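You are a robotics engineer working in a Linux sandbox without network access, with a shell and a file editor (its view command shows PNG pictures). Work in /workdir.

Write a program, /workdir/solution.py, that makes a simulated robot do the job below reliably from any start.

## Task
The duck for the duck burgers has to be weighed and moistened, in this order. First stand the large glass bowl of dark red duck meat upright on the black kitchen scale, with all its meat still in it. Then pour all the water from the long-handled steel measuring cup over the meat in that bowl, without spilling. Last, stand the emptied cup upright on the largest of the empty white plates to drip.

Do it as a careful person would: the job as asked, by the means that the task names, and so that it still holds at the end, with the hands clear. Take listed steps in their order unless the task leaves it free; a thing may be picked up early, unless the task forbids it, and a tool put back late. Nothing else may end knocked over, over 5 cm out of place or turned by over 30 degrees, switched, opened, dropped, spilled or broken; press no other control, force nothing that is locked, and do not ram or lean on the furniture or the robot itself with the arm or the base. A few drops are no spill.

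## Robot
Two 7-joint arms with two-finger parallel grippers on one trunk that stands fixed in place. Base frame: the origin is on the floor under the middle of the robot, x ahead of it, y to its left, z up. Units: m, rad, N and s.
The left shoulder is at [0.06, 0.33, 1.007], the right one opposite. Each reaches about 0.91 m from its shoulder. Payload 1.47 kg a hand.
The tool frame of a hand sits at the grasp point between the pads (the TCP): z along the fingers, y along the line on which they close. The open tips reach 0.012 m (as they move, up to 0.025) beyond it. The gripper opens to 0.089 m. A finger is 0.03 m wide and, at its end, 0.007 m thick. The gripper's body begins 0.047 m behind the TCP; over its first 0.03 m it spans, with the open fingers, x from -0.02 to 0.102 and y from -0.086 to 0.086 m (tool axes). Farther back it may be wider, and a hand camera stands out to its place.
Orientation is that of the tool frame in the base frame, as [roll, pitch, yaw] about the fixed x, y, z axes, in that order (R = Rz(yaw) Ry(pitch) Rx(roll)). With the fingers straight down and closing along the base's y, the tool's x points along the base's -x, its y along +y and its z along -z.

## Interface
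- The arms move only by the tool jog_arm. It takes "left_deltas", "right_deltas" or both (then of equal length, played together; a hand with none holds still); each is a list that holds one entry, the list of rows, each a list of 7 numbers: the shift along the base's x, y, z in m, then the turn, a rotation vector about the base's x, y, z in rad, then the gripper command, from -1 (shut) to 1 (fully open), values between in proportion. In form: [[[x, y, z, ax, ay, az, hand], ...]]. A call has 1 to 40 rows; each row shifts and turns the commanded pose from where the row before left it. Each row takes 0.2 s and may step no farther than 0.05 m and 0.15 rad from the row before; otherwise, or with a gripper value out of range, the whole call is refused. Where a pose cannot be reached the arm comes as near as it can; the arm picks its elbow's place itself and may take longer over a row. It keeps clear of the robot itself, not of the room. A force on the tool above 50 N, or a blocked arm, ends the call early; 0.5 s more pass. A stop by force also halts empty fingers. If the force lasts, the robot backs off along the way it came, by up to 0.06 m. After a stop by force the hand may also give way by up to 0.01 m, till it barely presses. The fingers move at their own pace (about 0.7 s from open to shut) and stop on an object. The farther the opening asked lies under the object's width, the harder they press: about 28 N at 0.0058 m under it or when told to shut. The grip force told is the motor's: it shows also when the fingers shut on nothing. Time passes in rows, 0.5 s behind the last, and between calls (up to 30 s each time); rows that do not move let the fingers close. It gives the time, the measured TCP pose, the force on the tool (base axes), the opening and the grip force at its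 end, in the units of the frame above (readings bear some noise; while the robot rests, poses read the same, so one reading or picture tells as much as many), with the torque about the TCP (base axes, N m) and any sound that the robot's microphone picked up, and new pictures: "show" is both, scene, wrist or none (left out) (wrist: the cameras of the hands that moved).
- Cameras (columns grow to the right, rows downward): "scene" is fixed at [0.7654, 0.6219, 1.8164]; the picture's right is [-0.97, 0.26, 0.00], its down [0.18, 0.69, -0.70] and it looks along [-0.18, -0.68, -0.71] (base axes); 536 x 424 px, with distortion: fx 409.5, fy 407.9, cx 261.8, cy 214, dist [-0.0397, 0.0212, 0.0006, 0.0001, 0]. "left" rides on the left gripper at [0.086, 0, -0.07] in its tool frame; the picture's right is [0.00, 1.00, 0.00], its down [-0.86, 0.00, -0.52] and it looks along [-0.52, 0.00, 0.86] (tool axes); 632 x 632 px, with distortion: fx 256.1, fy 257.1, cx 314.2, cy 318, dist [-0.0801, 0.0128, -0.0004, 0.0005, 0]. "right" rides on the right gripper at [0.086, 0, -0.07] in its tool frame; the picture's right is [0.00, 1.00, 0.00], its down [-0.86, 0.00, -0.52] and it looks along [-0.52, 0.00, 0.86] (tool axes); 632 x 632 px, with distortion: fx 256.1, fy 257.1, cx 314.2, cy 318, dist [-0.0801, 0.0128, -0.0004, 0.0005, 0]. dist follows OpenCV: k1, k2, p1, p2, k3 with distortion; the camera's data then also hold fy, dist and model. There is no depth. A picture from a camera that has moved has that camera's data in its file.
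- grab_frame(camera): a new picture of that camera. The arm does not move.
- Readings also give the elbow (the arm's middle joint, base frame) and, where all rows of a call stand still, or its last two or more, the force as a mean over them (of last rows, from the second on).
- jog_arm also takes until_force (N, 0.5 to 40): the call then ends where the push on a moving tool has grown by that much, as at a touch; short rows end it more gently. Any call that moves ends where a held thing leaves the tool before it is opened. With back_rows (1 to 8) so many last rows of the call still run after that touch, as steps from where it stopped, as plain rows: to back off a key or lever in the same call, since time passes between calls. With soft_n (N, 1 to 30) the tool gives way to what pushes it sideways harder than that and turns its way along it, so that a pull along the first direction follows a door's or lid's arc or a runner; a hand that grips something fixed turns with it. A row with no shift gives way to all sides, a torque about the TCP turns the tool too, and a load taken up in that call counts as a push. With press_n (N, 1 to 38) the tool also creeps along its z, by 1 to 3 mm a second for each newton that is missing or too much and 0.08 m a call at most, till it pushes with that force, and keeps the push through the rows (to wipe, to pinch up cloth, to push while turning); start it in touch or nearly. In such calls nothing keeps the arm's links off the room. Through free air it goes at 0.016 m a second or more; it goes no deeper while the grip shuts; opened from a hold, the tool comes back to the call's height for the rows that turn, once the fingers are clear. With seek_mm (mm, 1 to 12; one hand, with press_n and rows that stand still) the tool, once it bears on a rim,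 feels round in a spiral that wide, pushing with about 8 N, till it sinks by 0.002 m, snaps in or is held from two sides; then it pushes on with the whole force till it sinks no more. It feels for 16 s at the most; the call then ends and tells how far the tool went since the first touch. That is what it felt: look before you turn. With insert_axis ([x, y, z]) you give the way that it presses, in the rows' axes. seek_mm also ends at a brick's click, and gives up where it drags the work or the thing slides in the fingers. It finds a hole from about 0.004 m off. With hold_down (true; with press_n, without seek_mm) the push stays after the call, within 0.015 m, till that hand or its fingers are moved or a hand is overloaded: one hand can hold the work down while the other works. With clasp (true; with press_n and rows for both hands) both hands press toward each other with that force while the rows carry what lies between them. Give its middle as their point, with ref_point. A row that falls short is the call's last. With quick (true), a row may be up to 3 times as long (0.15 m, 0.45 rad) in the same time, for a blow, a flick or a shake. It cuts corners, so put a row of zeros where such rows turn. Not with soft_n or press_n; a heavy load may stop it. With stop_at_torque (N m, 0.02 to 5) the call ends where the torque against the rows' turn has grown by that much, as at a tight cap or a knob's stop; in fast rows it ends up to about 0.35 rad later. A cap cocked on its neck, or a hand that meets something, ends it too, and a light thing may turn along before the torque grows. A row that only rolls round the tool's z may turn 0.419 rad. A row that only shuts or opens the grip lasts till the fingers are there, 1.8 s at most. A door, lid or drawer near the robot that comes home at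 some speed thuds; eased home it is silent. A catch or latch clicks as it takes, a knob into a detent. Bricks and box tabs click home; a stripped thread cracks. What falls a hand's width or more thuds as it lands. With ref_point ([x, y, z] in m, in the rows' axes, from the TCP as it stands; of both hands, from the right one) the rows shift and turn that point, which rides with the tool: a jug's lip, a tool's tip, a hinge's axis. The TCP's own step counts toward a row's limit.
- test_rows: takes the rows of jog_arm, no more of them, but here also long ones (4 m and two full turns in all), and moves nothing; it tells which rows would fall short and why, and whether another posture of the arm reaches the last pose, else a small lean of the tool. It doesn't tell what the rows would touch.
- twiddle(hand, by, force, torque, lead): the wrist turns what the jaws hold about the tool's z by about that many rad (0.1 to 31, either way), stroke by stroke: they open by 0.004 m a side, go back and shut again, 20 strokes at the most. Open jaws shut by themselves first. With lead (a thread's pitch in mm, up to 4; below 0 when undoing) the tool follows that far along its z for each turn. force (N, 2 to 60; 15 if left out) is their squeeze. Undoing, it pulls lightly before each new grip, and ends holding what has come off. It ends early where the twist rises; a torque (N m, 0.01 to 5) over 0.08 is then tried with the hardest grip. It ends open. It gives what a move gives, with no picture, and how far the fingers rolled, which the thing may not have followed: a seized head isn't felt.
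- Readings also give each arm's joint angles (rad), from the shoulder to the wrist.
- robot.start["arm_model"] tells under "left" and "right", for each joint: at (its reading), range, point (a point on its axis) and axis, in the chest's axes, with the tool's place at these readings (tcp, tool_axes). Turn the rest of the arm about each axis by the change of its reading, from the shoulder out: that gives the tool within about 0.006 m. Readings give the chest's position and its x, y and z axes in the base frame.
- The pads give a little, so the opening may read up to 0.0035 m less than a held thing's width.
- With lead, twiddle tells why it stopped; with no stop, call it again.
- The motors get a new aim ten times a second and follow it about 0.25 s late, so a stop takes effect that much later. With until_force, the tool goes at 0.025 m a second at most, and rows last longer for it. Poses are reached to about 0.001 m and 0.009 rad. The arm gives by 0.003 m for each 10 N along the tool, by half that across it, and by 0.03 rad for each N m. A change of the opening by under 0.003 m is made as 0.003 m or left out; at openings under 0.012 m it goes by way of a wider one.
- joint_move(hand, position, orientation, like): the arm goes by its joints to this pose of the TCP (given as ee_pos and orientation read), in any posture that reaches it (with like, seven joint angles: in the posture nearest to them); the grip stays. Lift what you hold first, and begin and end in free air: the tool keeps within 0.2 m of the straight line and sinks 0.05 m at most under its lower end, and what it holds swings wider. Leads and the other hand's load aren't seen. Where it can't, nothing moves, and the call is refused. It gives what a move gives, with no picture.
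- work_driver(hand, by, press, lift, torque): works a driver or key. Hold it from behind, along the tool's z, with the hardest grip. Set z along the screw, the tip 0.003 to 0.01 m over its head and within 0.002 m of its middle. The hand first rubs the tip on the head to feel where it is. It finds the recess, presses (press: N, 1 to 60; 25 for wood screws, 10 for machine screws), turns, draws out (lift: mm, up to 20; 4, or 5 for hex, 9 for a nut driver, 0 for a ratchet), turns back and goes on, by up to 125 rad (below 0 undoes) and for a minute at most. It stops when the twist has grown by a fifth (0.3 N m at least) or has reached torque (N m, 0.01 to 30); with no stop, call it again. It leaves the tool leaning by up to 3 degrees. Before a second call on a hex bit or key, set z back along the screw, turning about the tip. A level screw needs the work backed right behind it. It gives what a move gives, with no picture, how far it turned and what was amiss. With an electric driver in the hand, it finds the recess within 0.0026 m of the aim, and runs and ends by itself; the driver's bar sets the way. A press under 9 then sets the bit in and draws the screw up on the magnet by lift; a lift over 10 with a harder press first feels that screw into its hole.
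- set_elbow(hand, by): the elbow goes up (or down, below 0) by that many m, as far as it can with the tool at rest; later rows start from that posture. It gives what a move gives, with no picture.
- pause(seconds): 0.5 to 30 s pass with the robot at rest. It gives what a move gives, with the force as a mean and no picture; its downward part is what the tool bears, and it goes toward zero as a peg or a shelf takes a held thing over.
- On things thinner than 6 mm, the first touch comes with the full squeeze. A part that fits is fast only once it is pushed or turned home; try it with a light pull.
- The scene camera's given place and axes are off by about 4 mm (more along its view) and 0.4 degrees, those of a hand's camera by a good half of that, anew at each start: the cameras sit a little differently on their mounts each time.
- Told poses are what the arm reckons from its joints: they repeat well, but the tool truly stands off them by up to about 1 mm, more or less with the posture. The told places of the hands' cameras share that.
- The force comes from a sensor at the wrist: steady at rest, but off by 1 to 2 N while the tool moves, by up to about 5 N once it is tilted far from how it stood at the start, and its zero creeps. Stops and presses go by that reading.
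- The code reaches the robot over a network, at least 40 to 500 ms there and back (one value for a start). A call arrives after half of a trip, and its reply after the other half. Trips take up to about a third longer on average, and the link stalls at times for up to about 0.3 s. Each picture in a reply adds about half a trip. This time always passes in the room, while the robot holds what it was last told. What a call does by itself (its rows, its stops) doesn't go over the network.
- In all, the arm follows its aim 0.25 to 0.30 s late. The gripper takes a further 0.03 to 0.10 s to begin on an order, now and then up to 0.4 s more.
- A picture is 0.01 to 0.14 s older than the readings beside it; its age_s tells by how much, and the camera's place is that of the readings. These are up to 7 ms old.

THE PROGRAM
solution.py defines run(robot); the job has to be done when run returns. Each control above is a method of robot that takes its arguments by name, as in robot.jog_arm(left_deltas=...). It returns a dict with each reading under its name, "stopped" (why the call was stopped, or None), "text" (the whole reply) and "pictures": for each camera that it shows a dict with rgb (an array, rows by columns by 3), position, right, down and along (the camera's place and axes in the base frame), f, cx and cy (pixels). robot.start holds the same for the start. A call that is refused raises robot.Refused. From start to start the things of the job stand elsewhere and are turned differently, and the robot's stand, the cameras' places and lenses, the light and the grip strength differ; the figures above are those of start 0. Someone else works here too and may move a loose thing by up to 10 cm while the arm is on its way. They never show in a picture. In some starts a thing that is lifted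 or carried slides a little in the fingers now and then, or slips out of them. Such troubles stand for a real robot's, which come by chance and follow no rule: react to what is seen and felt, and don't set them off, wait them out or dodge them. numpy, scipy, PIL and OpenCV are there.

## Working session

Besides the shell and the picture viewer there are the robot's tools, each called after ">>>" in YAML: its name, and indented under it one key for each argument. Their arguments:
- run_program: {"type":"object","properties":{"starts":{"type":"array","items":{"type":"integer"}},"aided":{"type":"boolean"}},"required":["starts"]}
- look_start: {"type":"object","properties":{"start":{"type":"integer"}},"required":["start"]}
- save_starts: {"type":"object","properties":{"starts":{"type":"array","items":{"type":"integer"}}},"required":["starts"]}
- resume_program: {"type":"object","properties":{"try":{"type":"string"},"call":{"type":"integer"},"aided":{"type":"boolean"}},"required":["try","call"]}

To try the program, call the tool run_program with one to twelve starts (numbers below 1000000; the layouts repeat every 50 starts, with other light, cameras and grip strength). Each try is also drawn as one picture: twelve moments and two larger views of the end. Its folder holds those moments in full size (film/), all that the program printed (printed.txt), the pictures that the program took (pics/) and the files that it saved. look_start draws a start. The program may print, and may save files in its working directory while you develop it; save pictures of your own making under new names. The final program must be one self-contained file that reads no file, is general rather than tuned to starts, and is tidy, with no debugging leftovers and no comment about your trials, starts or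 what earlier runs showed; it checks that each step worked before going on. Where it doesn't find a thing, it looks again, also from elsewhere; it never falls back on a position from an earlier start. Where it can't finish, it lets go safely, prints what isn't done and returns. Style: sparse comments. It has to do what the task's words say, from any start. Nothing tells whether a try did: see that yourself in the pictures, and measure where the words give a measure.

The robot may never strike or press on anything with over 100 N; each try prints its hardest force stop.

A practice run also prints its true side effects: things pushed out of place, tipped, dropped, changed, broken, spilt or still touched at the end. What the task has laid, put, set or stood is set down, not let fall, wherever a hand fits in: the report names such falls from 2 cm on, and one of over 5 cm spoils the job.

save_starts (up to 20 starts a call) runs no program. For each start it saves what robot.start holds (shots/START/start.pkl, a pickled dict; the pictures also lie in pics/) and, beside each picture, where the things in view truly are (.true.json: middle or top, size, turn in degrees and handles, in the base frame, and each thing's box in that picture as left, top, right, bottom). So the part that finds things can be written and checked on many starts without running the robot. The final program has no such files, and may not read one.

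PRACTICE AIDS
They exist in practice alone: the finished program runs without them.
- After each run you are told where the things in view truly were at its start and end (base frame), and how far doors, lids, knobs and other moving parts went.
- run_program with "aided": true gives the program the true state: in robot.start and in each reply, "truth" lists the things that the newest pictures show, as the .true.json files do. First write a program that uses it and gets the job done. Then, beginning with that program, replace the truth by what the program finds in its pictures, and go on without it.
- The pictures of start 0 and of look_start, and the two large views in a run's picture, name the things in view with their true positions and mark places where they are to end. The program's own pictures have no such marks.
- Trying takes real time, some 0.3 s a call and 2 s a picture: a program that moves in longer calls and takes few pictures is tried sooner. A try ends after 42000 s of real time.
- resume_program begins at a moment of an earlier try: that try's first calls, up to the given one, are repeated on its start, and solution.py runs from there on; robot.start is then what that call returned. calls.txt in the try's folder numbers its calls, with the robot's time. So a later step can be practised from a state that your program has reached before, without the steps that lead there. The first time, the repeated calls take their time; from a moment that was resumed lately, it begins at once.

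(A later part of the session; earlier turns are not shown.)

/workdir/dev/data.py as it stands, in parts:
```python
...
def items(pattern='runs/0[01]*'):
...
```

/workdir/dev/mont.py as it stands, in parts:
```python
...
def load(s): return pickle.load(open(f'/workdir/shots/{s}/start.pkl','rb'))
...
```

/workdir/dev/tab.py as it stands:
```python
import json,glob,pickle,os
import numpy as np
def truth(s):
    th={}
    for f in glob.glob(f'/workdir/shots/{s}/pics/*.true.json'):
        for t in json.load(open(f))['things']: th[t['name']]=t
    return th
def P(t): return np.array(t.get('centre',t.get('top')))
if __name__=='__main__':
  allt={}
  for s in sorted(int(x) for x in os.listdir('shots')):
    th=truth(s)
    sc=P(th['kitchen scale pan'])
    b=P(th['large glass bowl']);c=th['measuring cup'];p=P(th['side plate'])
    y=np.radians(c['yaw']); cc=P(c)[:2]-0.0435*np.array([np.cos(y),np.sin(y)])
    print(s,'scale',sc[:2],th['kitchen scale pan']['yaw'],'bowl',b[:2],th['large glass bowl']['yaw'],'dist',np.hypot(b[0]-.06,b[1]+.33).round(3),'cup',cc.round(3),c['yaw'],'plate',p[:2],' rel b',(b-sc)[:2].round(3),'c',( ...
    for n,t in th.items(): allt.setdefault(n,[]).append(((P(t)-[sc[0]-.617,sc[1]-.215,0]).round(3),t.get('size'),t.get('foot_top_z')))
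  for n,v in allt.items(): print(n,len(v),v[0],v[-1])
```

```bash
cd /workdir && cat src/2_vision.py; cat dev/build.sh dev/log_tail.py dev/trace.py
```

```text
# Vision. A thing's look is made of parts: lines that show as edges and patches of a colour.
# Round parts look the same however the thing is turned.

Part = namedtuple("Part", "weight shows points")
Look = namedtuple("Look", "round turned enough")


def ring(radius, height):
    points = circle(radius, height, 64)
    return np.vstack([points, points[:1]])


def disc(radii, height):
    return np.vstack([circle(radius, height, 14) for radius in radii])


def scale_border(margin):
    x, y, z = ring(1.0, SCALE_HEIGHT - 0.002).T
    size = np.maximum(abs(x), abs(y))
    return np.c_[x / size * (SCALE_LENGTH / 2 + margin), y / size * (SCALE_WIDTH / 2 + margin), z]


def handle_line(*offsets):
    return grid(np.linspace(CUP_RADIUS + 0.01, HANDLE_END - 0.008, 14), offsets, [CUP_HEIGHT])


BOWL_RIM = [Part(0.2, "edge", ring(BOWL_RADIUS + by, BOWL_HEIGHT)) for by in (-0.002, 0, 0.002)]
LOOKS = {
    "scale": Look(
        [Part(0.3, "black", disc((0.05, 0.075), SCALE_HEIGHT)),
         Part(-0.15, "grey", circle(0.15, SCALE_HEIGHT, 30))],
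        [Part(0.5, "edge", scale_border(0)),
         Part(0.3, "grey", scale_border(-0.01)[::2]),
         Part(-0.3, "grey", scale_border(0.014)[::2]),
         Part(-0.15, "black", grid((0.077, 0.087), np.linspace(-0.025, 0.025, 6), [SCALE_HEIGHT]))], 0.68),
    "plate": Look(
        [Part(0.5, "edge", ring(PLATE_RADIUS, PLATE_HEIGHT)),
         Part(0.5, "white", disc((0.06, 0.08, 0.092), PLATE_HEIGHT)),
         Part(-0.4, "white", circle(PLATE_RADIUS + 0.01, PLATE_HEIGHT, 30))], [], 0.58),
    "bowl": Look([*BOWL_RIM, Part(0.6, "meat", disc((0.012, 0.024, 0.036), 0.045))], [], 0.58),
    "cup": Look(
        [Part(0.5, "edge", ring(CUP_RADIUS, CUP_HEIGHT)),
         Part(0.15, "grey", disc((0.018, 0.032), CUP_HEIGHT)),
         Part(0.15, "steel", disc((0.018, 0.032), CUP_HEIGHT)),
         Part(-0.15, "steel", circle(0.05, CUP_HEIGHT, 24))],
        [Part(0.12, "edge", handle_line(-HANDLE_WIDTH / 2)),
         Part(0.12, "edge", handle_line(HANDLE_WIDTH / 2)),
         Part(0.1, "grey", handle_line(0)),
         Part(-0.05, "grey", handle_line(-HANDLE_WIDTH, HANDLE_WIDTH))], 0.75),
    "herbs": Look(
        [Part(0.5, "edge", ring(HERBS_RADIUS, HERBS_HEIGHT)),
         Part(0.5, "green", disc((0.012, 0.026), 0.025))], [], 0.45),
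}
HELD_LOOKS = {
    "bowl": BOWL_RIM,
    "cup": [Part(0.4, "edge", ring(CUP_RADIUS, CUP_HEIGHT)), Part(0.2, "edge", ring(0.036, 0.002))],
}
OPAQUE = {
    "bowl": np.vstack([circle(0.03, 0.005), circle(0.055, 0.05)]),
    "cup": np.vstack([circle(CUP_RADIUS), circle(CUP_RADIUS, CUP_HEIGHT)]),
}
PALM = grid([0.03], (-0.055, 0, 0.055), (-0.047, -0.08))


def finger_shapes(width):
    """Corners of the fingers and their links in the tool frame."""
    pad = width / 2
    tip = np.sqrt(0.055 ** 2 - (pad - 0.009) ** 2) - 0.031
    finger = [(pad, tip), (pad + 0.007, tip), (pad + 0.011, tip - 0.045), (pad, tip - 0.045)]
    link = [(pad, tip - 0.035), (pad + 0.012, tip - 0.038), (pad + 0.032, tip - 0.06),
            (0.06, -0.09), (0.01, -0.075)]
    return [np.array([(x, side * y, z) for x in (-0.015, 0.015) for y, z in profile])
            for side in (-1, 1) for profile in (finger, link)]


def ramp(value, low, high):
    return np.clip((value - low) / (high - low), 0, 1)


def colour_maps(log_rgb):
    """How far each pixel has each colour, whatever the picture's cast and brightness."""
    green = log_rgb[..., 1]
    red, blue = log_rgb[..., 0] - green, log_rgb[..., 2] - green
    for spread in (0.3, 0.15, 0.1):
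        neutral = (abs(red) < spread) & (abs(blue) < 0.7 * spread) & (green > 3.6) & (green < 5.5)
        if neutral.any():
            red, blue = red - np.median(red[neutral]), blue - np.median(blue[neutral])
    wood = (red > 0.25) & (blue < -0.2)
    light = green - np.median(green[wood] if wood.any() else green)
    grey = ramp(np.hypot(red, blue), 0.26, 0.14)
    white = grey * ramp(light, 0.1, 0.4)
    crimson = ramp(red, 0.25, 0.4) * ramp(red, 1.2, 1.0) * ramp(blue + 0.15 * red, -0.07, 0.0)
    return {"grey": grey, "white": white, "steel": grey - white,
            "black": grey * ramp(light, -0.15, -0.5),
            "meat": crimson * ramp(light + red, -0.85, -0.6),
            "green": ramp(red, 0.16, 0.06) * ramp(blue, -0.08, -0.18) * ramp(light, -0.2, -0.5)}


def edge_field(log_rgb):
    """Gradient directions with doubled angle, so that an edge's polarity does not matter."""
    gx, gy = (cv2.Sobel(log_rgb, cv2.CV_32F, dx, 1 - dx, scale=1 / 8) for dx in (1, 0))
    strength = cv2.GaussianBlur((gx * gx + gy * gy).sum(2), (0, 0), 1.0) + 0.05 ** 2
    return np.dstack([(gx * gx - gy * gy).sum(2), 2 * (gx * gy).sum(2)]) / strength[..., None]


class View:
    """A picture as maps of colour and edge direction, blank where the given shapes hide it."""

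    def __init__(self, picture, hiding=()):
        self.picture = picture
        self.position = np.asarray(picture["position"], np.float32)
        self.axes = np.array([picture[name] for name in ("right", "down", "along")], np.float32)
        log_rgb = np.log(cv2.GaussianBlur(picture["rgb"].astype(np.float32), (0, 0), 0.9) + 8)
        hidden = np.zeros(log_rgb.shape[:2], np.uint8)
        for shape in hiding:
            cv2.fillConvexPoly(hidden, cv2.convexHull(self.project(shape).astype(np.int32)), 1)
        self.free = 1 - cv2.dilate(hidden, np.ones((9, 9))).astype(np.float32)
        self.colours = {name: share * self.free for name, share in colour_maps(log_rgb).items()}
        edges = edge_field(log_rgb) * self.free[..., None]
        self.edges = [cv2.GaussianBlur(edges, (0, 0), blur) for blur in (4.0, 2.2, 1.2)]

    def project(self, points):
        x, y, z = np.moveaxis((np.asarray(points, np.float32) - self.position) @ self.axes.T, -1, 0)
        z = np.maximum(z, 0.45 * np.hypot(x, y) + 1e-6)
        x, y = x / z, y / z
        square = x * x + y * y
        k1, k2, p1, p2, k3 = map(float, self.picture.get("dist", (0,) * 5))
        gain = 1 + square * (k1 + square * (k2 + square * k3)) + 2 * p1 * y + 2 * p2 * x
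        fx, fy = self.picture["f"], self.picture.get("fy", self.picture["f"])
        return np.stack([self.picture["cx"] + fx * (x * gain + p2 * square),
                         self.picture["cy"] + fy * (y * gain + p1 * square)], -1)

    @staticmethod
    def sample(image, pixels):
        return cv2.remap(image, pixels.astype(np.float32), None, cv2.INTER_LINEAR)

    def score(self, parts, poses, sharpness):
        """How well the picture shows these parts at each of the poses."""
        if len(poses) > 4000:
            return np.concatenate([self.score(parts, half, sharpness) for half in np.array_split(poses, 2)])
        total = np.zeros(len(poses))
        for weight, shows, points in parts:
            pixels = self.project(points @ poses[:, :3, :3].transpose(0, 2, 1) + poses[:, None, :3, 3])
            if shows == "edge":
                dx, dy = np.moveaxis(np.diff(pixels, axis=1), -1, 0)
                pixels = (pixels[:, 1:] + pixels[:, :-1]) / 2
                a, b = np.moveaxis(self.sample(self.edges[sharpness], pixels), -1, 0)
                values = (a * (dy * dy - dx * dx) - 2 * b * dx * dy) / (dx * dx + dy * dy + 1e-6)
            else:
                values = self.sample(self.colours[shows], pixels)
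            seen = self.sample(self.free, pixels).mean(1)
            lacking = np.maximum(0.5 - seen, 0)
            total += weight * (values.mean(1) + lacking * (weight < 0)) / (seen + lacking)
        return total

    def refine(self, parts, before, after, twists, steps):
        """Score and pose of the best fit near the twists, which act between the two poses."""
        moves = grid(*[(-1, 0, 1)] * len(steps)) @ steps
        for level, keep in enumerate((30, 20, 10, 5, 3, 1)):
            if level:
                twists = np.unique((twists[:, None] + moves / 2 ** level).reshape(-1, 6).round(6), axis=0)
            scores = self.score(parts, before @ twisted(twists) @ after, min(level, 2))
            twists = twists[np.argsort(-scores)[:keep]]
        return scores.max(), before @ twisted(twists)[0] @ after

    def candidates(self, name, around, reach):
        look, around = LOOKS[name], pose(around[:3, 3])
        step = np.clip(6 * norm(around[:3, 3] - self.position) / self.picture["f"], 0.004, 0.011)
        span = np.arange(-np.ceil(reach / step), np.ceil(reach / step) + 1) * step
        places = grid(span, span, [0], [0], [0], [0])
        scores = self.score(look.round, around @ twisted(places), 0)
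        peaks = np.flatnonzero(scores == ndimage.maximum_filter(scores.reshape(len(span), -1), 7).ravel())
        near = np.arange(-2, 3) * (0.012 if name == "scale" else step / 2)
        nearby = grid(near, near, [0], [0], [0], rad(np.arange(0, 360, 5)) if look.turned else [0])
        steps = np.diag([step, step, 0.01, 0, 0, rad(5)])[[0, 1, 2, 5] if look.turned else [0, 1, 2]]
        return [self.refine(look.round + look.turned, around, np.eye(4), places[peak] + nearby, steps)
                for peak in peaks[np.argsort(-scores[peaks])[:7 if reach > NEARBY else 3]]]

    def find(self, name, around, reach):
        """Pose of a thing that stands upright within reach of a place and at its height, or None."""
        score, place = max(self.candidates(name, around, reach), key=lambda fit: fit[0])
        return raised(place, around[2, 3] - place[2, 3]) if score > LOOKS[name].enough else None

    def in_hand(self, name, tool, grip):
        """Pose in the tool frame of a thing that may have slid or swung between the pads, or None."""
        forward = np.cross((0, 1, 0), grip[:3, 2])
        forward /= norm(forward)
        pads = pose(axes=np.column_stack([forward, (0, 1, 0), np.cross(forward, (0, 1, 0))]))
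        unit = np.array([0.003] * 3 + [rad(4)] * 3)
        slides, swings = range(-9, 5), range(-6, 7)
        if name == "cup":
            wide, free = grid(range(-5, 6), [0], slides, [0], swings, [0]), [0, 1, 2, 4]
        else:
            wide, free = grid([0], [0], slides, swings, swings, [0]), [1, 2, 3, 4]
        kept, slid = (
            self.refine(HELD_LOOKS[name], tool @ pads, inv(pads) @ grip, twists * unit, np.diag(unit)[free])
            for twists in (wide[abs(wide).sum(1) <= 1], wide))
        score, thing = slid if slid[0] > kept[0] + 0.04 else kept
        return inv(tool) @ thing if score > 0.22 else None

    def meat(self, bowl):
        """Points of a 3 mm grid over the bowl at which meat shows."""
        span = np.arange(-BOWL_RADIUS, BOWL_RADIUS, 0.003)
        points = grid(span, span, [0.042])
        points = points[norm(points[:, :2], axis=1) < BOWL_RADIUS - 0.008] + bowl[:3, 3]
        share = self.sample(cv2.GaussianBlur(self.colours["meat"], (0, 0), 3), self.project(points[None]))
        return points[share[0] > 0.4, :2]


cd /workdir
cat src/1_core.py src/2_vision.py src/3_arm.py src/4_plan.py src/5_job.py > solution.py
[ "$1" = dev ] && cat dev/log_tail.py dev/trace.py >> solution.py
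python3 -m py_compile solution.py; wc -l solution.py


import pickle, traceback
_NAMES={'bowl':'large glass bowl','scale':'kitchen scale pan','cup':'measuring cup','plate':'side plate'}
_TRUTH={}
def _true_pose(name,t):
    c=np.array(t.get('centre',t.get('top')))
    if name=='cup':
        y=rad(t['yaw']);return upright(*(c-.0435*heading(y)-.026*UP),y)
    if name=='bowl': return upright(*(c-.038*UP))
    if name=='plate': return upright(c[0],c[1],COUNTER)
    return upright(*c)
class _Spy:
    def __init__(s,robot):
        s.robot=robot;s.start=robot.start;s.Refused=robot.Refused;s.meta=[];s.n=0;s.last=robot.start;s.shown={};s.note(robot.start)
    def note(s,r):
        for t in r.get('truth',[]):
            for k,v in _NAMES.items():
                if t['name']==v: _TRUTH[k]=t
    def __getattr__(s,m):
        def call(**k):
            s.n+=1
            r=getattr(s.robot,m)(**k);s.note(r)
            if m=='grab_frame':
                tag='/'.join(f.name for f in traceback.extract_stack()[-6:-2] if f.name not in('run','_run','<module>'))
                s.meta.append(dict(tag=tag,camera=k['camera'],truth=dict(_TRUTH),state={a:b for a,b in s.last.items() if a not in('pictures','text','truth','arm_model')}))
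                print('  pic',len(s.meta)-1,k['camera'],tag)
            elif m=='test_rows': print('  test',r['text'])
            else:
                s.last=r;a=k.get('hand') or ('left' if 'left_deltas' in k else 'right' if 'right_deltas' in k else s.a);s.a=a
                o=f"  {r['time']} {m[:5]} {a[0]} p{np.round(r[a+'_ee_pos'],3).tolist()} q{np.round(r[a+'_joint angles'],1).tolist()} e{r[a+'_elbow'][2]:.2f} w{r[a+'_width']} g{r[a+'_grasp_force']} f{r[a+'_wrist_force']}".replace(', ',' ')
                T=pose(r[a+'_ee_pos'],Rotation.from_euler('xyz',r[a+'_orientation']).as_matrix())
                for n,t in _TRUTH.items():
                    v=(t.get('centre',t.get('top'))[:2 if n=='plate' else 3],t.get('tilt') or 0)
                    if s.shown.get(n)!=v:
                        s.shown[n]=v;o+=f" |{n}{v[0]} t{v[1]}".replace(', ',' ')
                        if r[a+'_grasp_force']>5: o+=f" in{(apply(inv(T),t.get('centre',t.get('top')))*1000).round().astype(int).tolist()}"
                if r['stopped']: o+=' STOP '+r['stopped'][:110]
                o+=''.join(f' {x}={r[x]}' for x in r if 'sound' in x or 'hear' in x or 'short' in x)
                print(o)
            return r
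        return call
_run=run
def run(robot):
    spy=_Spy(robot)
    try: _run(spy)
    except Trouble as e: print('TROUBLE',e);print(spy.last['text']);[spy.grab_frame(camera=c) for c in('left','right','scene')]
    finally:
        pickle.dump(spy.meta,open('meta.pkl','wb'));print(' '*2000)


def _wrap(cls,name,show):
    f=getattr(cls,name)
    def g(self,*a,**k):
        try: r=f(self,*a,**k)
        except Trouble as e:
            if name in('advance','let_go'): print('RETRY',name,e)
            raise
        o=show(self,r,*a)
        if o: print(o)
        return r
    setattr(cls,name,g)
def _err(n,p):
    if n not in _TRUTH: return ''
    T=_true_pose(n,_TRUTH[n]);return f" err{((p[:2,3]-T[:2,3]-[.018*(n=='scale'),0])*1000).round().astype(int).tolist()}"
def _cands(s,r,n,*a):
    b=max(r,key=lambda f:f[0]);return f"  see {n} {b[0]:.2f} {b[1][:3,3].round(3).tolist()} yaw{np.degrees(azimuth(b[1][:3,0])):.0f}{_err(n,b[1])}"+(' MISS' if b[0]<=LOOKS[n].enough else '')
def _inh(s,r,n,tool,grip):
    if r is None: return 'NOTE in_hand none '+n
    a,b=difference(inv(grip),inv(r));return f"  inhand {n} {norm(a)*1000:.0f}mm {np.degrees(norm(b)):.0f}deg"
def _plan(s,r,*a):
    if r: p=r[0];return f"plan {p.arm.name} c{p.cost:.1f} az{np.degrees(azimuth(p.grasp[:3,2])):.0f} lean{np.degrees(np.arccos(-p.grasp[2,2])):.0f} z{p.grasp[2,3]:.3f}"+(f" lip{np.degrees(p.lip):.0f} to{np.degrees(p.toward):.0f}" if p.lip is not None else '')
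_wrap(View,'candidates',_cands);_wrap(View,'in_hand',_inh);_wrap(View,'meat',lambda s,r,*a:f'  meat {len(r)}')
_wrap(Planner,'bowl_plans',_plan);_wrap(Planner,'cup_plans',_plan)
_wrap(Job,'advance',lambda *a:None);_wrap(Job,'let_go',lambda *a:None);_wrap(Job,'check_grip',lambda s,r:'NOTE slid' if r else None)
```

```bash
cd /workdir && cut -c1-230 runs/012_start21/printed.txt | grep -v "^ *$" | head -190
```

```text
  1.3 jog_a l p[0.381 0.093 1.23] q[0.6 -0.1 0.1 1.4 0.0 1.9 -2.5] e1.30 w0.089 g0.1 f[0.0 -0.1 0.2] |bowl[0.937 -0.258 0.968] t0 |scale[0.617 0.165 0.948] t0 |cup[0.608 -0.157 0.956] t0 |plate[0.85 0.01] t0
  3.9 joint l p[0.399 0.5 1.337] q[-0.2 -0.6 -0.4 1.8 0.5 1.3 -1.0] e1.27 w0.089 g0.1 f[-0.3 0.3 0.3]
  5.1 jog_a r p[0.349 -0.178 1.23] q[1.2 -0.4 -0.5 1.6 -0.2 1.9 -2.4] e1.29 w0.089 g0.1 f[0.3 0.4 -0.2]
  9.2 joint r p[0.4 -0.09 1.307] q[0.4 -0.6 0.2 1.9 -0.2 1.1 0.4] e1.28 w0.089 g0.1 f[-0.1 0.2 0.0]
  pic 0 right g/advance/survey
  see scale 0.93 [0.636, 0.167, 0.932] yaw0 err[1, 2]
  see plate 0.93 [0.845, 0.01, 0.939] yaw0 err[-5, 0]
  see bowl 0.75 [0.946, -0.261, 0.92] yaw0 err[9, -3]
  see cup 0.99 [0.651, -0.155, 0.928] yaw-177 err[0, 1]
  see herbs 0.82 [0.636, -0.302, 0.935] yaw0
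  18.3 jog_a r p[0.852 -0.268 1.109] q[0.1 0.6 -0.1 1.2 0.1 0.5 -0.1] e1.22 w0.089 g0.0 f[-0.1 0.3 0.1]
  pic 1 right g/advance/weigh/inspect
  see bowl 0.90 [0.937, -0.257, 0.936] yaw0 err[0, 1]
  meat 917
plan right c1.7 az3 lean54 z0.991
  21.3 jog_a r p[0.878 -0.325 1.106] q[0.1 0.7 -0.1 1.2 0.3 0.4 0.3] e1.20 w0.032 g0.1 f[0.0 0.2 0.0]
  pic 2 right advance/weigh/pick/reach_for
  see bowl 0.94 [0.936, -0.26, 0.935] yaw0 err[-1, -2]
  23.3 jog_a r p[0.877 -0.325 1.046] q[0.1 0.7 -0.1 1.3 0.3 0.2 0.2] e1.20 w0.032 g0.1 f[0.2 0.1 0.0]
  pic 3 right advance/weigh/pick/reach_for
  see bowl 0.86 [0.938, -0.258, 0.933] yaw0 err[1, 0]
  24.7 set_e r p[0.877 -0.325 1.046] q[0.1 0.7 -0.1 1.3 0.3 0.2 0.2] e1.20 w0.032 g0.0 f[-0.2 0.3 0.1]
  test every row is in reach
  29.1 jog_a r p[0.918 -0.324 0.992] q[0.1 0.9 -0.1 1.0 0.3 0.3 0.3] e1.14 w0.032 g0.1 f[0.2 0.0 -0.5]
  pic 4 right advance/weigh/pick/reach_for
  inhand bowl 3mm 3deg
  31.3 jog_a r p[0.918 -0.324 0.992] q[0.1 0.9 -0.1 1.0 0.3 0.3 0.3] e1.14 w0.009 g28.1 f[0.1 0.6 -0.3] |bowl[0.937 -0.258 0.968] t1 in[-36, -54, 32]
  33.0 jog_a r p[0.918 -0.324 1.011] q[0.1 0.9 -0.1 1.0 0.3 0.3 0.3] e1.14 w0.009 g27.8 f[0.3 0.1 -5.5] |bowl[0.937 -0.259 0.988] t0 in[-36, -54, 32]
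  pic 5 right weigh/pick/g/check_grip
  inhand bowl 2mm 2deg
  35.7 jog_a r p[0.904 -0.325 1.076] q[0.1 0.8 -0.1 1.0 0.3 0.4 0.3] e1.17 w0.009 g27.9 f[0.3 0.0 -5.5] |bowl[0.923 -0.259 1.053] t0 in[-36, -54, 32]
  40.3 jog_a r p[0.751 -0.065 1.077] q[0.3 0.4 0.1 1.7 0.3 0.1 0.2] e1.26 w0.008 g27.7 f[0.4 -0.4 -5.1] |bowl[0.745 0.005 1.051] t1 in[-37, -55, 36]
  pic 6 right weigh/carry/g/check_grip
  inhand bowl 1mm 2deg
  pic 7 right g/advance/weigh/glance
  see scale 0.40 [0.671, 0.293, 0.924] yaw119 err[36, 128] MISS
  pic 8 left g/advance/weigh/glance
  see scale 0.75 [0.642, 0.159, 0.922] yaw-0 err[7, -6]
  46.1 jog_a r p[0.643 0.103 1.076] q[0.5 0.3 0.2 1.7 0.2 0.1 0.2] e1.26 w0.007 g28.0 f[0.1 -0.1 -5.0] |bowl[0.619 0.17 1.048] t1 in[-38, -55, 38]
  pic 9 right weigh/carry/g/check_grip
  inhand bowl 2mm 3deg
  pic 10 right g/advance/weigh/glance
  see scale 0.73 [0.638, 0.168, 0.92] yaw-2 err[3, 3]
  49.4 jog_a r p[0.643 0.103 1.04] q[0.5 0.4 0.2 1.8 0.2 0.0 0.2] e1.26 w0.007 g27.3 f[0.1 0.0 -5.0] |bowl[0.62 0.17 1.012] t2 in[-38, -54, 38]
  50.5 pause r p[0.643 0.103 1.04] q[0.5 0.4 0.2 1.8 0.2 0.0 0.2] e1.26 w0.007 g27.5 f[0.1 -0.1 -4.9]
  54.2 jog_a r p[0.642 0.104 1.014] q[0.4 0.4 0.2 1.8 0.2 -0.0 0.2] e1.25 w0.0067 g27.9 f[1.0 -0.1 -2.2] |bowl[0.619 0.17 0.987] t2 in[-37, -54, 38] STOP stopped in row 15 (right hand): the force on the tool changed by as much as 
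  55.7 jog_a r p[0.643 0.104 1.014] q[0.4 0.4 0.2 1.8 0.2 -0.0 0.2] e1.25 w0.0317 g0.0 f[0.4 0.2 -0.2] |bowl[0.62 0.171 0.986] t0
  58.3 jog_a r p[0.607 0.072 1.08] q[0.4 0.2 0.3 1.9 0.3 0.1 0.2] e1.29 w0.0317 g0.1 f[0.4 0.1 -0.1]
  60.6 jog_a r p[0.546 0.104 1.128] q[0.4 0.1 0.3 1.9 -0.0 0.3 0.0] e1.30 w0.089 g0.1 f[0.4 0.4 -0.2]
  pic 11 right g/advance/weigh/inspect
  see bowl 0.97 [0.619, 0.17, 0.955] yaw0 err[-1, -1]
  meat 1055
  64.4 jog_a r p[0.56 -0.182 1.108] q[0.2 -0.4 0.0 2.4 0.1 0.2 -0.0] e1.30 w0.089 g0.2 f[0.2 0.3 0.0]
  pic 12 right g/advance/pour/inspect
  see cup 1.03 [0.647, -0.155, 0.934] yaw-179 err[-4, 0]
  pic 13 right g/advance/pour/glance
  see plate 0.94 [0.847, 0.01, 0.936] yaw0 err[-3, 0]
plan left c3.1 az-31 lean43 z0.968 lip193 to-1
  69.0 jog_a r p[0.561 -0.182 1.23] q[0.2 -0.4 0.0 2.1 0.0 0.6 -0.0] e1.30 w0.089 g0.1 f[0.2 0.4 -0.2]
  71.0 joint r p[0.399 -0.5 1.337] q[-0.2 -0.6 -0.4 1.8 0.5 1.3 -1.0] e1.27 w0.089 g0.0 f[-0.1 0.5 0.4]
  73.9 joint l p[0.619 -0.137 1.231] q[0.8 0.4 -0.0 1.0 -0.1 0.9 0.2] e1.25 w0.089 g0.1 f[-0.2 0.3 0.4]
  76.8 jog_a l p[0.618 -0.138 1.089] q[0.8 0.4 -0.1 1.5 -0.2 0.5 0.3] e1.26 w0.089 g0.0 f[-0.1 0.0 0.3]
  pic 14 left advance/pour/pick/reach_for
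  see cup 1.02 [0.651, -0.153, 0.931] yaw-178 err[0, 2]
  79.1 jog_a l p[0.618 -0.138 1.03] q[0.8 0.4 -0.1 1.6 -0.3 0.3 0.4] e1.25 w0.089 g0.0 f[-0.4 0.3 0.3]
  pic 15 left advance/pour/pick/reach_for
  see cup 1.03 [0.652, -0.154, 0.932] yaw-178 err[1, 2]
  81.0 set_e l p[0.618 -0.138 1.03] q[0.8 0.4 -0.1 1.6 -0.3 0.3 0.4] e1.25 w0.089 g0.1 f[-0.2 0.2 0.3]
  test every row is in reach
  85.4 jog_a l p[0.652 -0.154 0.968] q[0.8 0.6 -0.1 1.5 -0.3 0.3 0.4] e1.22 w0.089 g0.1 f[-0.1 0.2 0.3]
  pic 16 left advance/pour/pick/reach_for
  inhand cup 2mm 1deg
  87.5 jog_a l p[0.652 -0.154 0.968] q[0.8 0.6 -0.1 1.5 -0.3 0.3 0.4] e1.22 w0.0787 g28.4 f[-0.4 -0.3 0.9] |cup[0.608 -0.156 0.956] t0 in[-36, 23, -16]
  89.2 jog_a l p[0.652 -0.153 0.988] q[0.8 0.6 -0.1 1.5 -0.2 0.3 0.4] e1.22 w0.0787 g28.1 f[-0.2 0.2 -1.4] |cup[0.609 -0.156 0.976] t0 in[-35, 24, -16]
  pic 17 left pour/pick/g/check_grip
  inhand cup 2mm 1deg
  pic 18 left g/advance/pour/glance
  see bowl 0.00 [0.456, 0.008, 0.938] yaw0 err[-164, -163] MISS
  pic 19 right g/advance/pour/glance
  see bowl 0.26 [0.503, 0.315, 0.957] yaw0 err[-117, 144] MISS
  pic 20 scene g/advance/pour/glance
  see bowl 0.92 [0.626, 0.177, 0.958] yaw0 err[6, 6]
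  94.0 jog_a l p[0.652 -0.154 1.103] q[0.7 0.5 -0.0 1.3 -0.2 0.6 0.3] e1.23 w0.0787 g27.2 f[-0.1 0.1 -1.6] |cup[0.609 -0.156 1.091] t0 in[-35, 23, -16]
  98.6 jog_a l p[0.591 0.142 1.103] q[0.6 -0.2 -0.2 2.1 -0.6 0.5 0.8] e1.30 w0.0787 g28.2 f[0.2 0.2 -1.6] |cup[0.554 0.119 1.091] t0 in[-35, 23, -16]
  pic 21 left pour/carry/g/check_grip
  inhand cup 2mm 1deg
  102.2 jog_a l p[0.603 0.131 1.092] q[0.6 -0.0 -0.2 1.9 -0.3 0.8 1.0] e1.30 w0.0787 g28.0 f[0.1 -0.1 -1.4] |cup[0.576 0.095 1.094] t20 in[-36, 22, -15]
  pic 22 left pour/tilt/g/check_grip
  inhand cup 2mm 1deg
  pic 23 left g/advance/pour/glance
  see bowl 0.92 [0.619, 0.172, 0.951] yaw0 err[-1, 1]
  111.2 jog_a l p[0.636 0.139 1.084] q[0.6 0.1 -0.2 1.9 -0.3 0.7 2.0] e1.30 w0.0781 g28.3 f[0.2 0.2 -1.0] |cup[0.641 0.101 1.106] t49 in[-36, 19, -16]
  pic 24 left pour/tilt/g/check_grip
  inhand cup 2mm 1deg
  118.6 jog_a l p[0.636 0.158 1.079] q[2.0 0.4 -1.7 2.2 0.3 0.1 2.2] e1.28 w0.0781 g28.1 f[-0.2 0.4 -0.5] |cup[0.644 0.137 1.115] t79 in[-35, 19, -15]
  pic 25 left pour/tilt/g/check_grip
  inhand cup 5mm 3deg
  123.8 jog_a l p[0.619 0.172 1.111] q[1.9 0.4 -1.6 2.4 0.5 -0.6 2.4] e1.28 w0.0781 g27.9 f[-0.6 0.5 -0.6] |cup[0.611 0.162 1.152] t109 in[-35, 19, -16]
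  pic 26 left pour/tilt/g/check_grip
  inhand cup 4mm 0deg
  127.0 pause l p[0.619 0.172 1.111] q[1.9 0.4 -1.6 2.4 0.5 -0.6 2.4] e1.28 w0.0781 g27.8 f[-0.7 0.5 -0.5]
  130.8 jog_a l p[0.636 0.138 1.084] q[1.7 0.2 -1.4 1.9 0.1 0.7 1.8] e1.29 w0.0781 g28.3 f[0.0 0.3 -0.5] |cup[0.641 0.101 1.105] t49 in[-36, 19, -15]
  pic 27 left pour/tilt/g/check_grip
  inhand cup 2mm 0deg
  136.0 jog_a l p[0.591 0.142 1.103] q[1.6 -0.3 -1.0 2.1 -0.9 0.7 1.0] e1.29 w0.0781 g27.7 f[-0.1 0.1 -0.5] |cup[0.553 0.121 1.09] t1 in[-37, 21, -15]
  pic 28 left pour/tilt/g/check_grip
  inhand cup 2mm 1deg
  pic 29 left g/advance/rest_cup/glance
  see plate 0.97 [0.852, 0.014, 0.933] yaw0 err[2, 4]
  141.2 jog_a l p[0.809 0.03 1.088] q[3.0 -0.9 -2.1 1.0 -1.0 0.8 0.4] e1.16 w0.0781 g27.7 f[-0.1 0.0 -0.4] |cup[0.767 0.023 1.073] t2 in[-37, 22, -14]
  pic 30 left rest_cup/carry/g/check_grip
  inhand cup 2mm 1deg
  pic 31 left g/advance/rest_cup/glance
  see plate 0.94 [0.853, 0.014, 0.934] yaw0 err[3, 4]
  143.8 jog_a l p[0.828 0.022 1.029] q[3.1 -1.1 -2.0 0.9 -1.2 0.9 0.4] e1.12 w0.0781 g27.2 f[-0.4 0.1 -0.4] |cup[0.786 0.015 1.014] t1 in[-37, 22, -14]
  pic 32 left rest_cup/carry/g/check_grip
  inhand cup 2mm 2deg
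  pic 33 left g/advance/rest_cup/glance
  see plate 0.95 [0.853, 0.014, 0.933] yaw0 err[3, 4]
  145.9 jog_a l p[0.835 0.02 1.02] q[3.1 -1.3 -1.6 0.8 -1.7 1.1 0.4] e1.08 w0.0781 g27.4 f[-0.7 -0.1 -0.6] |cup[0.793 0.012 1.006] t1 in[-37, 23, -14]
RETRY advance the left arm fell short of its aim
  147.6 pause l p[0.836 0.02 1.02] q[3.1 -1.3 -1.6 0.8 -1.7 1.1 0.4] e1.08 w0.0781 g27.8 f[-0.2 0.0 -0.3] |cup[0.793 0.013 1.006] t1 in[-37, 22, -14]
  150.1 jog_a l p[0.803 0.033 1.108] q[3.0 -1.2 -1.5 0.9 -1.6 1.2 0.4] e1.12 w0.0774 g28.4 f[-0.1 0.1 -0.3] |cup[0.762 0.027 1.095] t1 in[-35, 21, -14]
  153.3 jog_a l p[0.682 -0.117 1.108] q[3.1 -1.1 -1.6 1.2 -1.5 1.1 0.7] e1.15 w0.0774 g27.9 f[-0.1 0.1 0.1] |cup[0.64 -0.117 1.094] t2 in[-36, 21, -14]
RETRY let_go the left arm fell short of its aim
Not done: stand the cup on the plate (the left arm fell short of its aim).
```

```bash
cd /workdir && python3 -c "
import pickle
d=pickle.load(open('shots/0/start.pkl','rb'))
for a in ('left','right'):
    m=d['arm_model'][a]
    for k,v in m.items(): print(a,k,v)
print([k for k in d])
"; ls shots | wc -l; ls dev; cat dev/plantest.py
```

```text
left at [0.77528, -0.28449, -0.03892, 1.37427, -0.01292, 2.05268, -2.41013]
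left range [[-3.05433, 3.05433], [-2.02458, 2.05949], [-3.05433, 3.05433], [-0.05236, 3.15905], [-3.05433, 3.05433], [-1.65806, 3.10669], [-3.05433, 3.05433]]
left point [[0.06, 0.33, 0.0], [0.06, 0.33, 0.0], [0.0013, 0.3876, 0.2812], [0.0386, 0.3538, 0.2959], [0.2385, 0.1755, 0.5231], [0.2385, 0.1755, 0.5231], [0.2949, 0.1248, 0.426]]
left axis [[0.0, 0.0, -1.0], [0.7, 0.7142, 0.0], [0.2005, -0.1965, -0.9598], [0.6727, 0.7398, -0.0109], [-0.6594, 0.5927, -0.4625], [0.6683, 0.7439, 0.0006], [0.0005, -0.0012, 1.0]]
left slides [False, False, False, False, False, False, False]
left tcp [0.2949, 0.125, 0.2762]
left tool_axes [[-1.0, 0.0004, 0.0005], [0.0004, 1.0, 0.0012], [-0.0005, 0.0012, -1.0]]
right at [-0.73426, -0.37385, -0.02409, 1.49854, -0.01065, 2.0183, 2.37976]
right range [[-3.05433, 3.05433], [-2.02458, 2.05949], [-3.05433, 3.05433], [-0.05236, 3.15905], [-3.05433, 3.05433], [-1.65806, 3.10669], [-3.05433, 3.05433]]
right point [[0.06, -0.33, 0.0], [0.06, -0.33, 0.0], [-0.0194, -0.2583, 0.2728], [0.016, -0.292, 0.2919], [0.2151, -0.4825, 0.5096], [0.2151, -0.4825, 0.5096], [0.2699, -0.5349, 0.4125]]
right axis [[0.0, 0.0, 1.0], [0.67, 0.7423, 0.0], [-0.2711, 0.2447, 0.9309], [0.6865, 0.7271, 0.0088], [0.6534, -0.6221, 0.4314], [0.6898, 0.724, -0.0008], [-0.0016, 0.0004, -1.0]]
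right slides [False, False, False, False, False, False, False]
right tcp [0.2697, -0.5349, 0.2627]
right tool_axes [[-1.0, -0.0007, 0.0016], [-0.0007, 1.0, 0.0004], [-0.0016, 0.0004, -1.0]]
['stopped', 'text', 'time', 'left_ee_pos', 'left_orientation', 'left_wrist_force', 'left_ft_torque', 'left_width', 'left_grasp_force', 'left_joint angles', 'left_elbow', 'right_ee_pos', 'right_orientation', 'right_wrist_force', 'right_ft_torque', 'right_width', 'right_grasp_force', 'right_joint angles', 'right_elbow', 'chest position', 'chest axes', 'pictures', 'arm_model']
50
aided.py
base.py
build.sh
cam.py
data.py
e1.py
e2.py
e3.py
e4.py
e5.py
ev1.py
ev2.py
ev3.py
ev4.py
ev5.py
log_tail.py
mm.py
mont.py
plantest.py
summ.py
tab.py
trace.py
vis.py
import sys,time,pickle;sys.path.insert(0,'/workdir/dev')
for f in('1_core','3_arm','4_plan'): exec(open(f'/workdir/src/{f}.py').read())
from tab import truth,P
class Rb: pass
for s in range(50):
    rb=Rb();rb.start=pickle.load(open(f'/workdir/shots/{s}/start.pkl','rb'));th=truth(s)
    arms=[Arm(rb,'right'),Arm(rb,'left')]
    b=th['large glass bowl'];bowl=upright(*P(b)[:2],COUNTER);pan=upright(*P(th['kitchen scale pan']))
    c=th['measuring cup'];y=rad(c['yaw']);cup=upright(*(P(c)-.0435*heading(y))[:2],COUNTER,y);plate=upright(*P(th['side plate'])[:2],COUNTER)
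    e=circle(1,0,30)*[.034,.018,0];meat=apply(upright(*P(b),rad(b['yaw'])),np.vstack([e+[0,k*.034,0] for k in(-1,0,1)]))[:,:2]
    t=time.time();pl=Planner([bowl,pan,cup,plate])
    arm,tool=pl.bowl_grasp(arms,bowl,meat,pan)
    o=f"{s} by{b['yaw']:.0f} {arm.name[0]} at {np.degrees(azimuth(tool[:3,3]-bowl[:3,3])):.0f} tilt {np.degrees(np.arccos(-tool[2,2])):.0f} st {arm.stretch(tool):.3f} | H{c['yaw']:.0f} "
    ps=pl.cup_plans(arms,cup,pan,plate,True)
    for a in arms:
      for p in [p for p in ps if p.arm is a][:1]:
        g=inv(p.grasp)@cup;az=azimuth(p.grasp[:3,2])
        h=[apply(pl.pouring(g,pan,p.lip,p.toward,rad(t))@g,CUP_RADIUS*heading(p.lip)+CUP_HEIGHT*UP)[2]-1.023 for t in(40,70,110)]
        o+=f"[{a.name[0]} c{p.cost:.1f} az{np.degrees(az):.0f} phi{np.degrees(wrap(y-az)):.0f} th{np.degrees(np.arccos(-p.grasp[2,2])):.0f} lip{np.degrees(wrap(p.lip+y-az)):.0f} psi{np.degrees(p.toward):.0f} h{(np.array(h)*1000).astype(int)}]"
    print(o,len(ps),round(time.time()-t,1))
```

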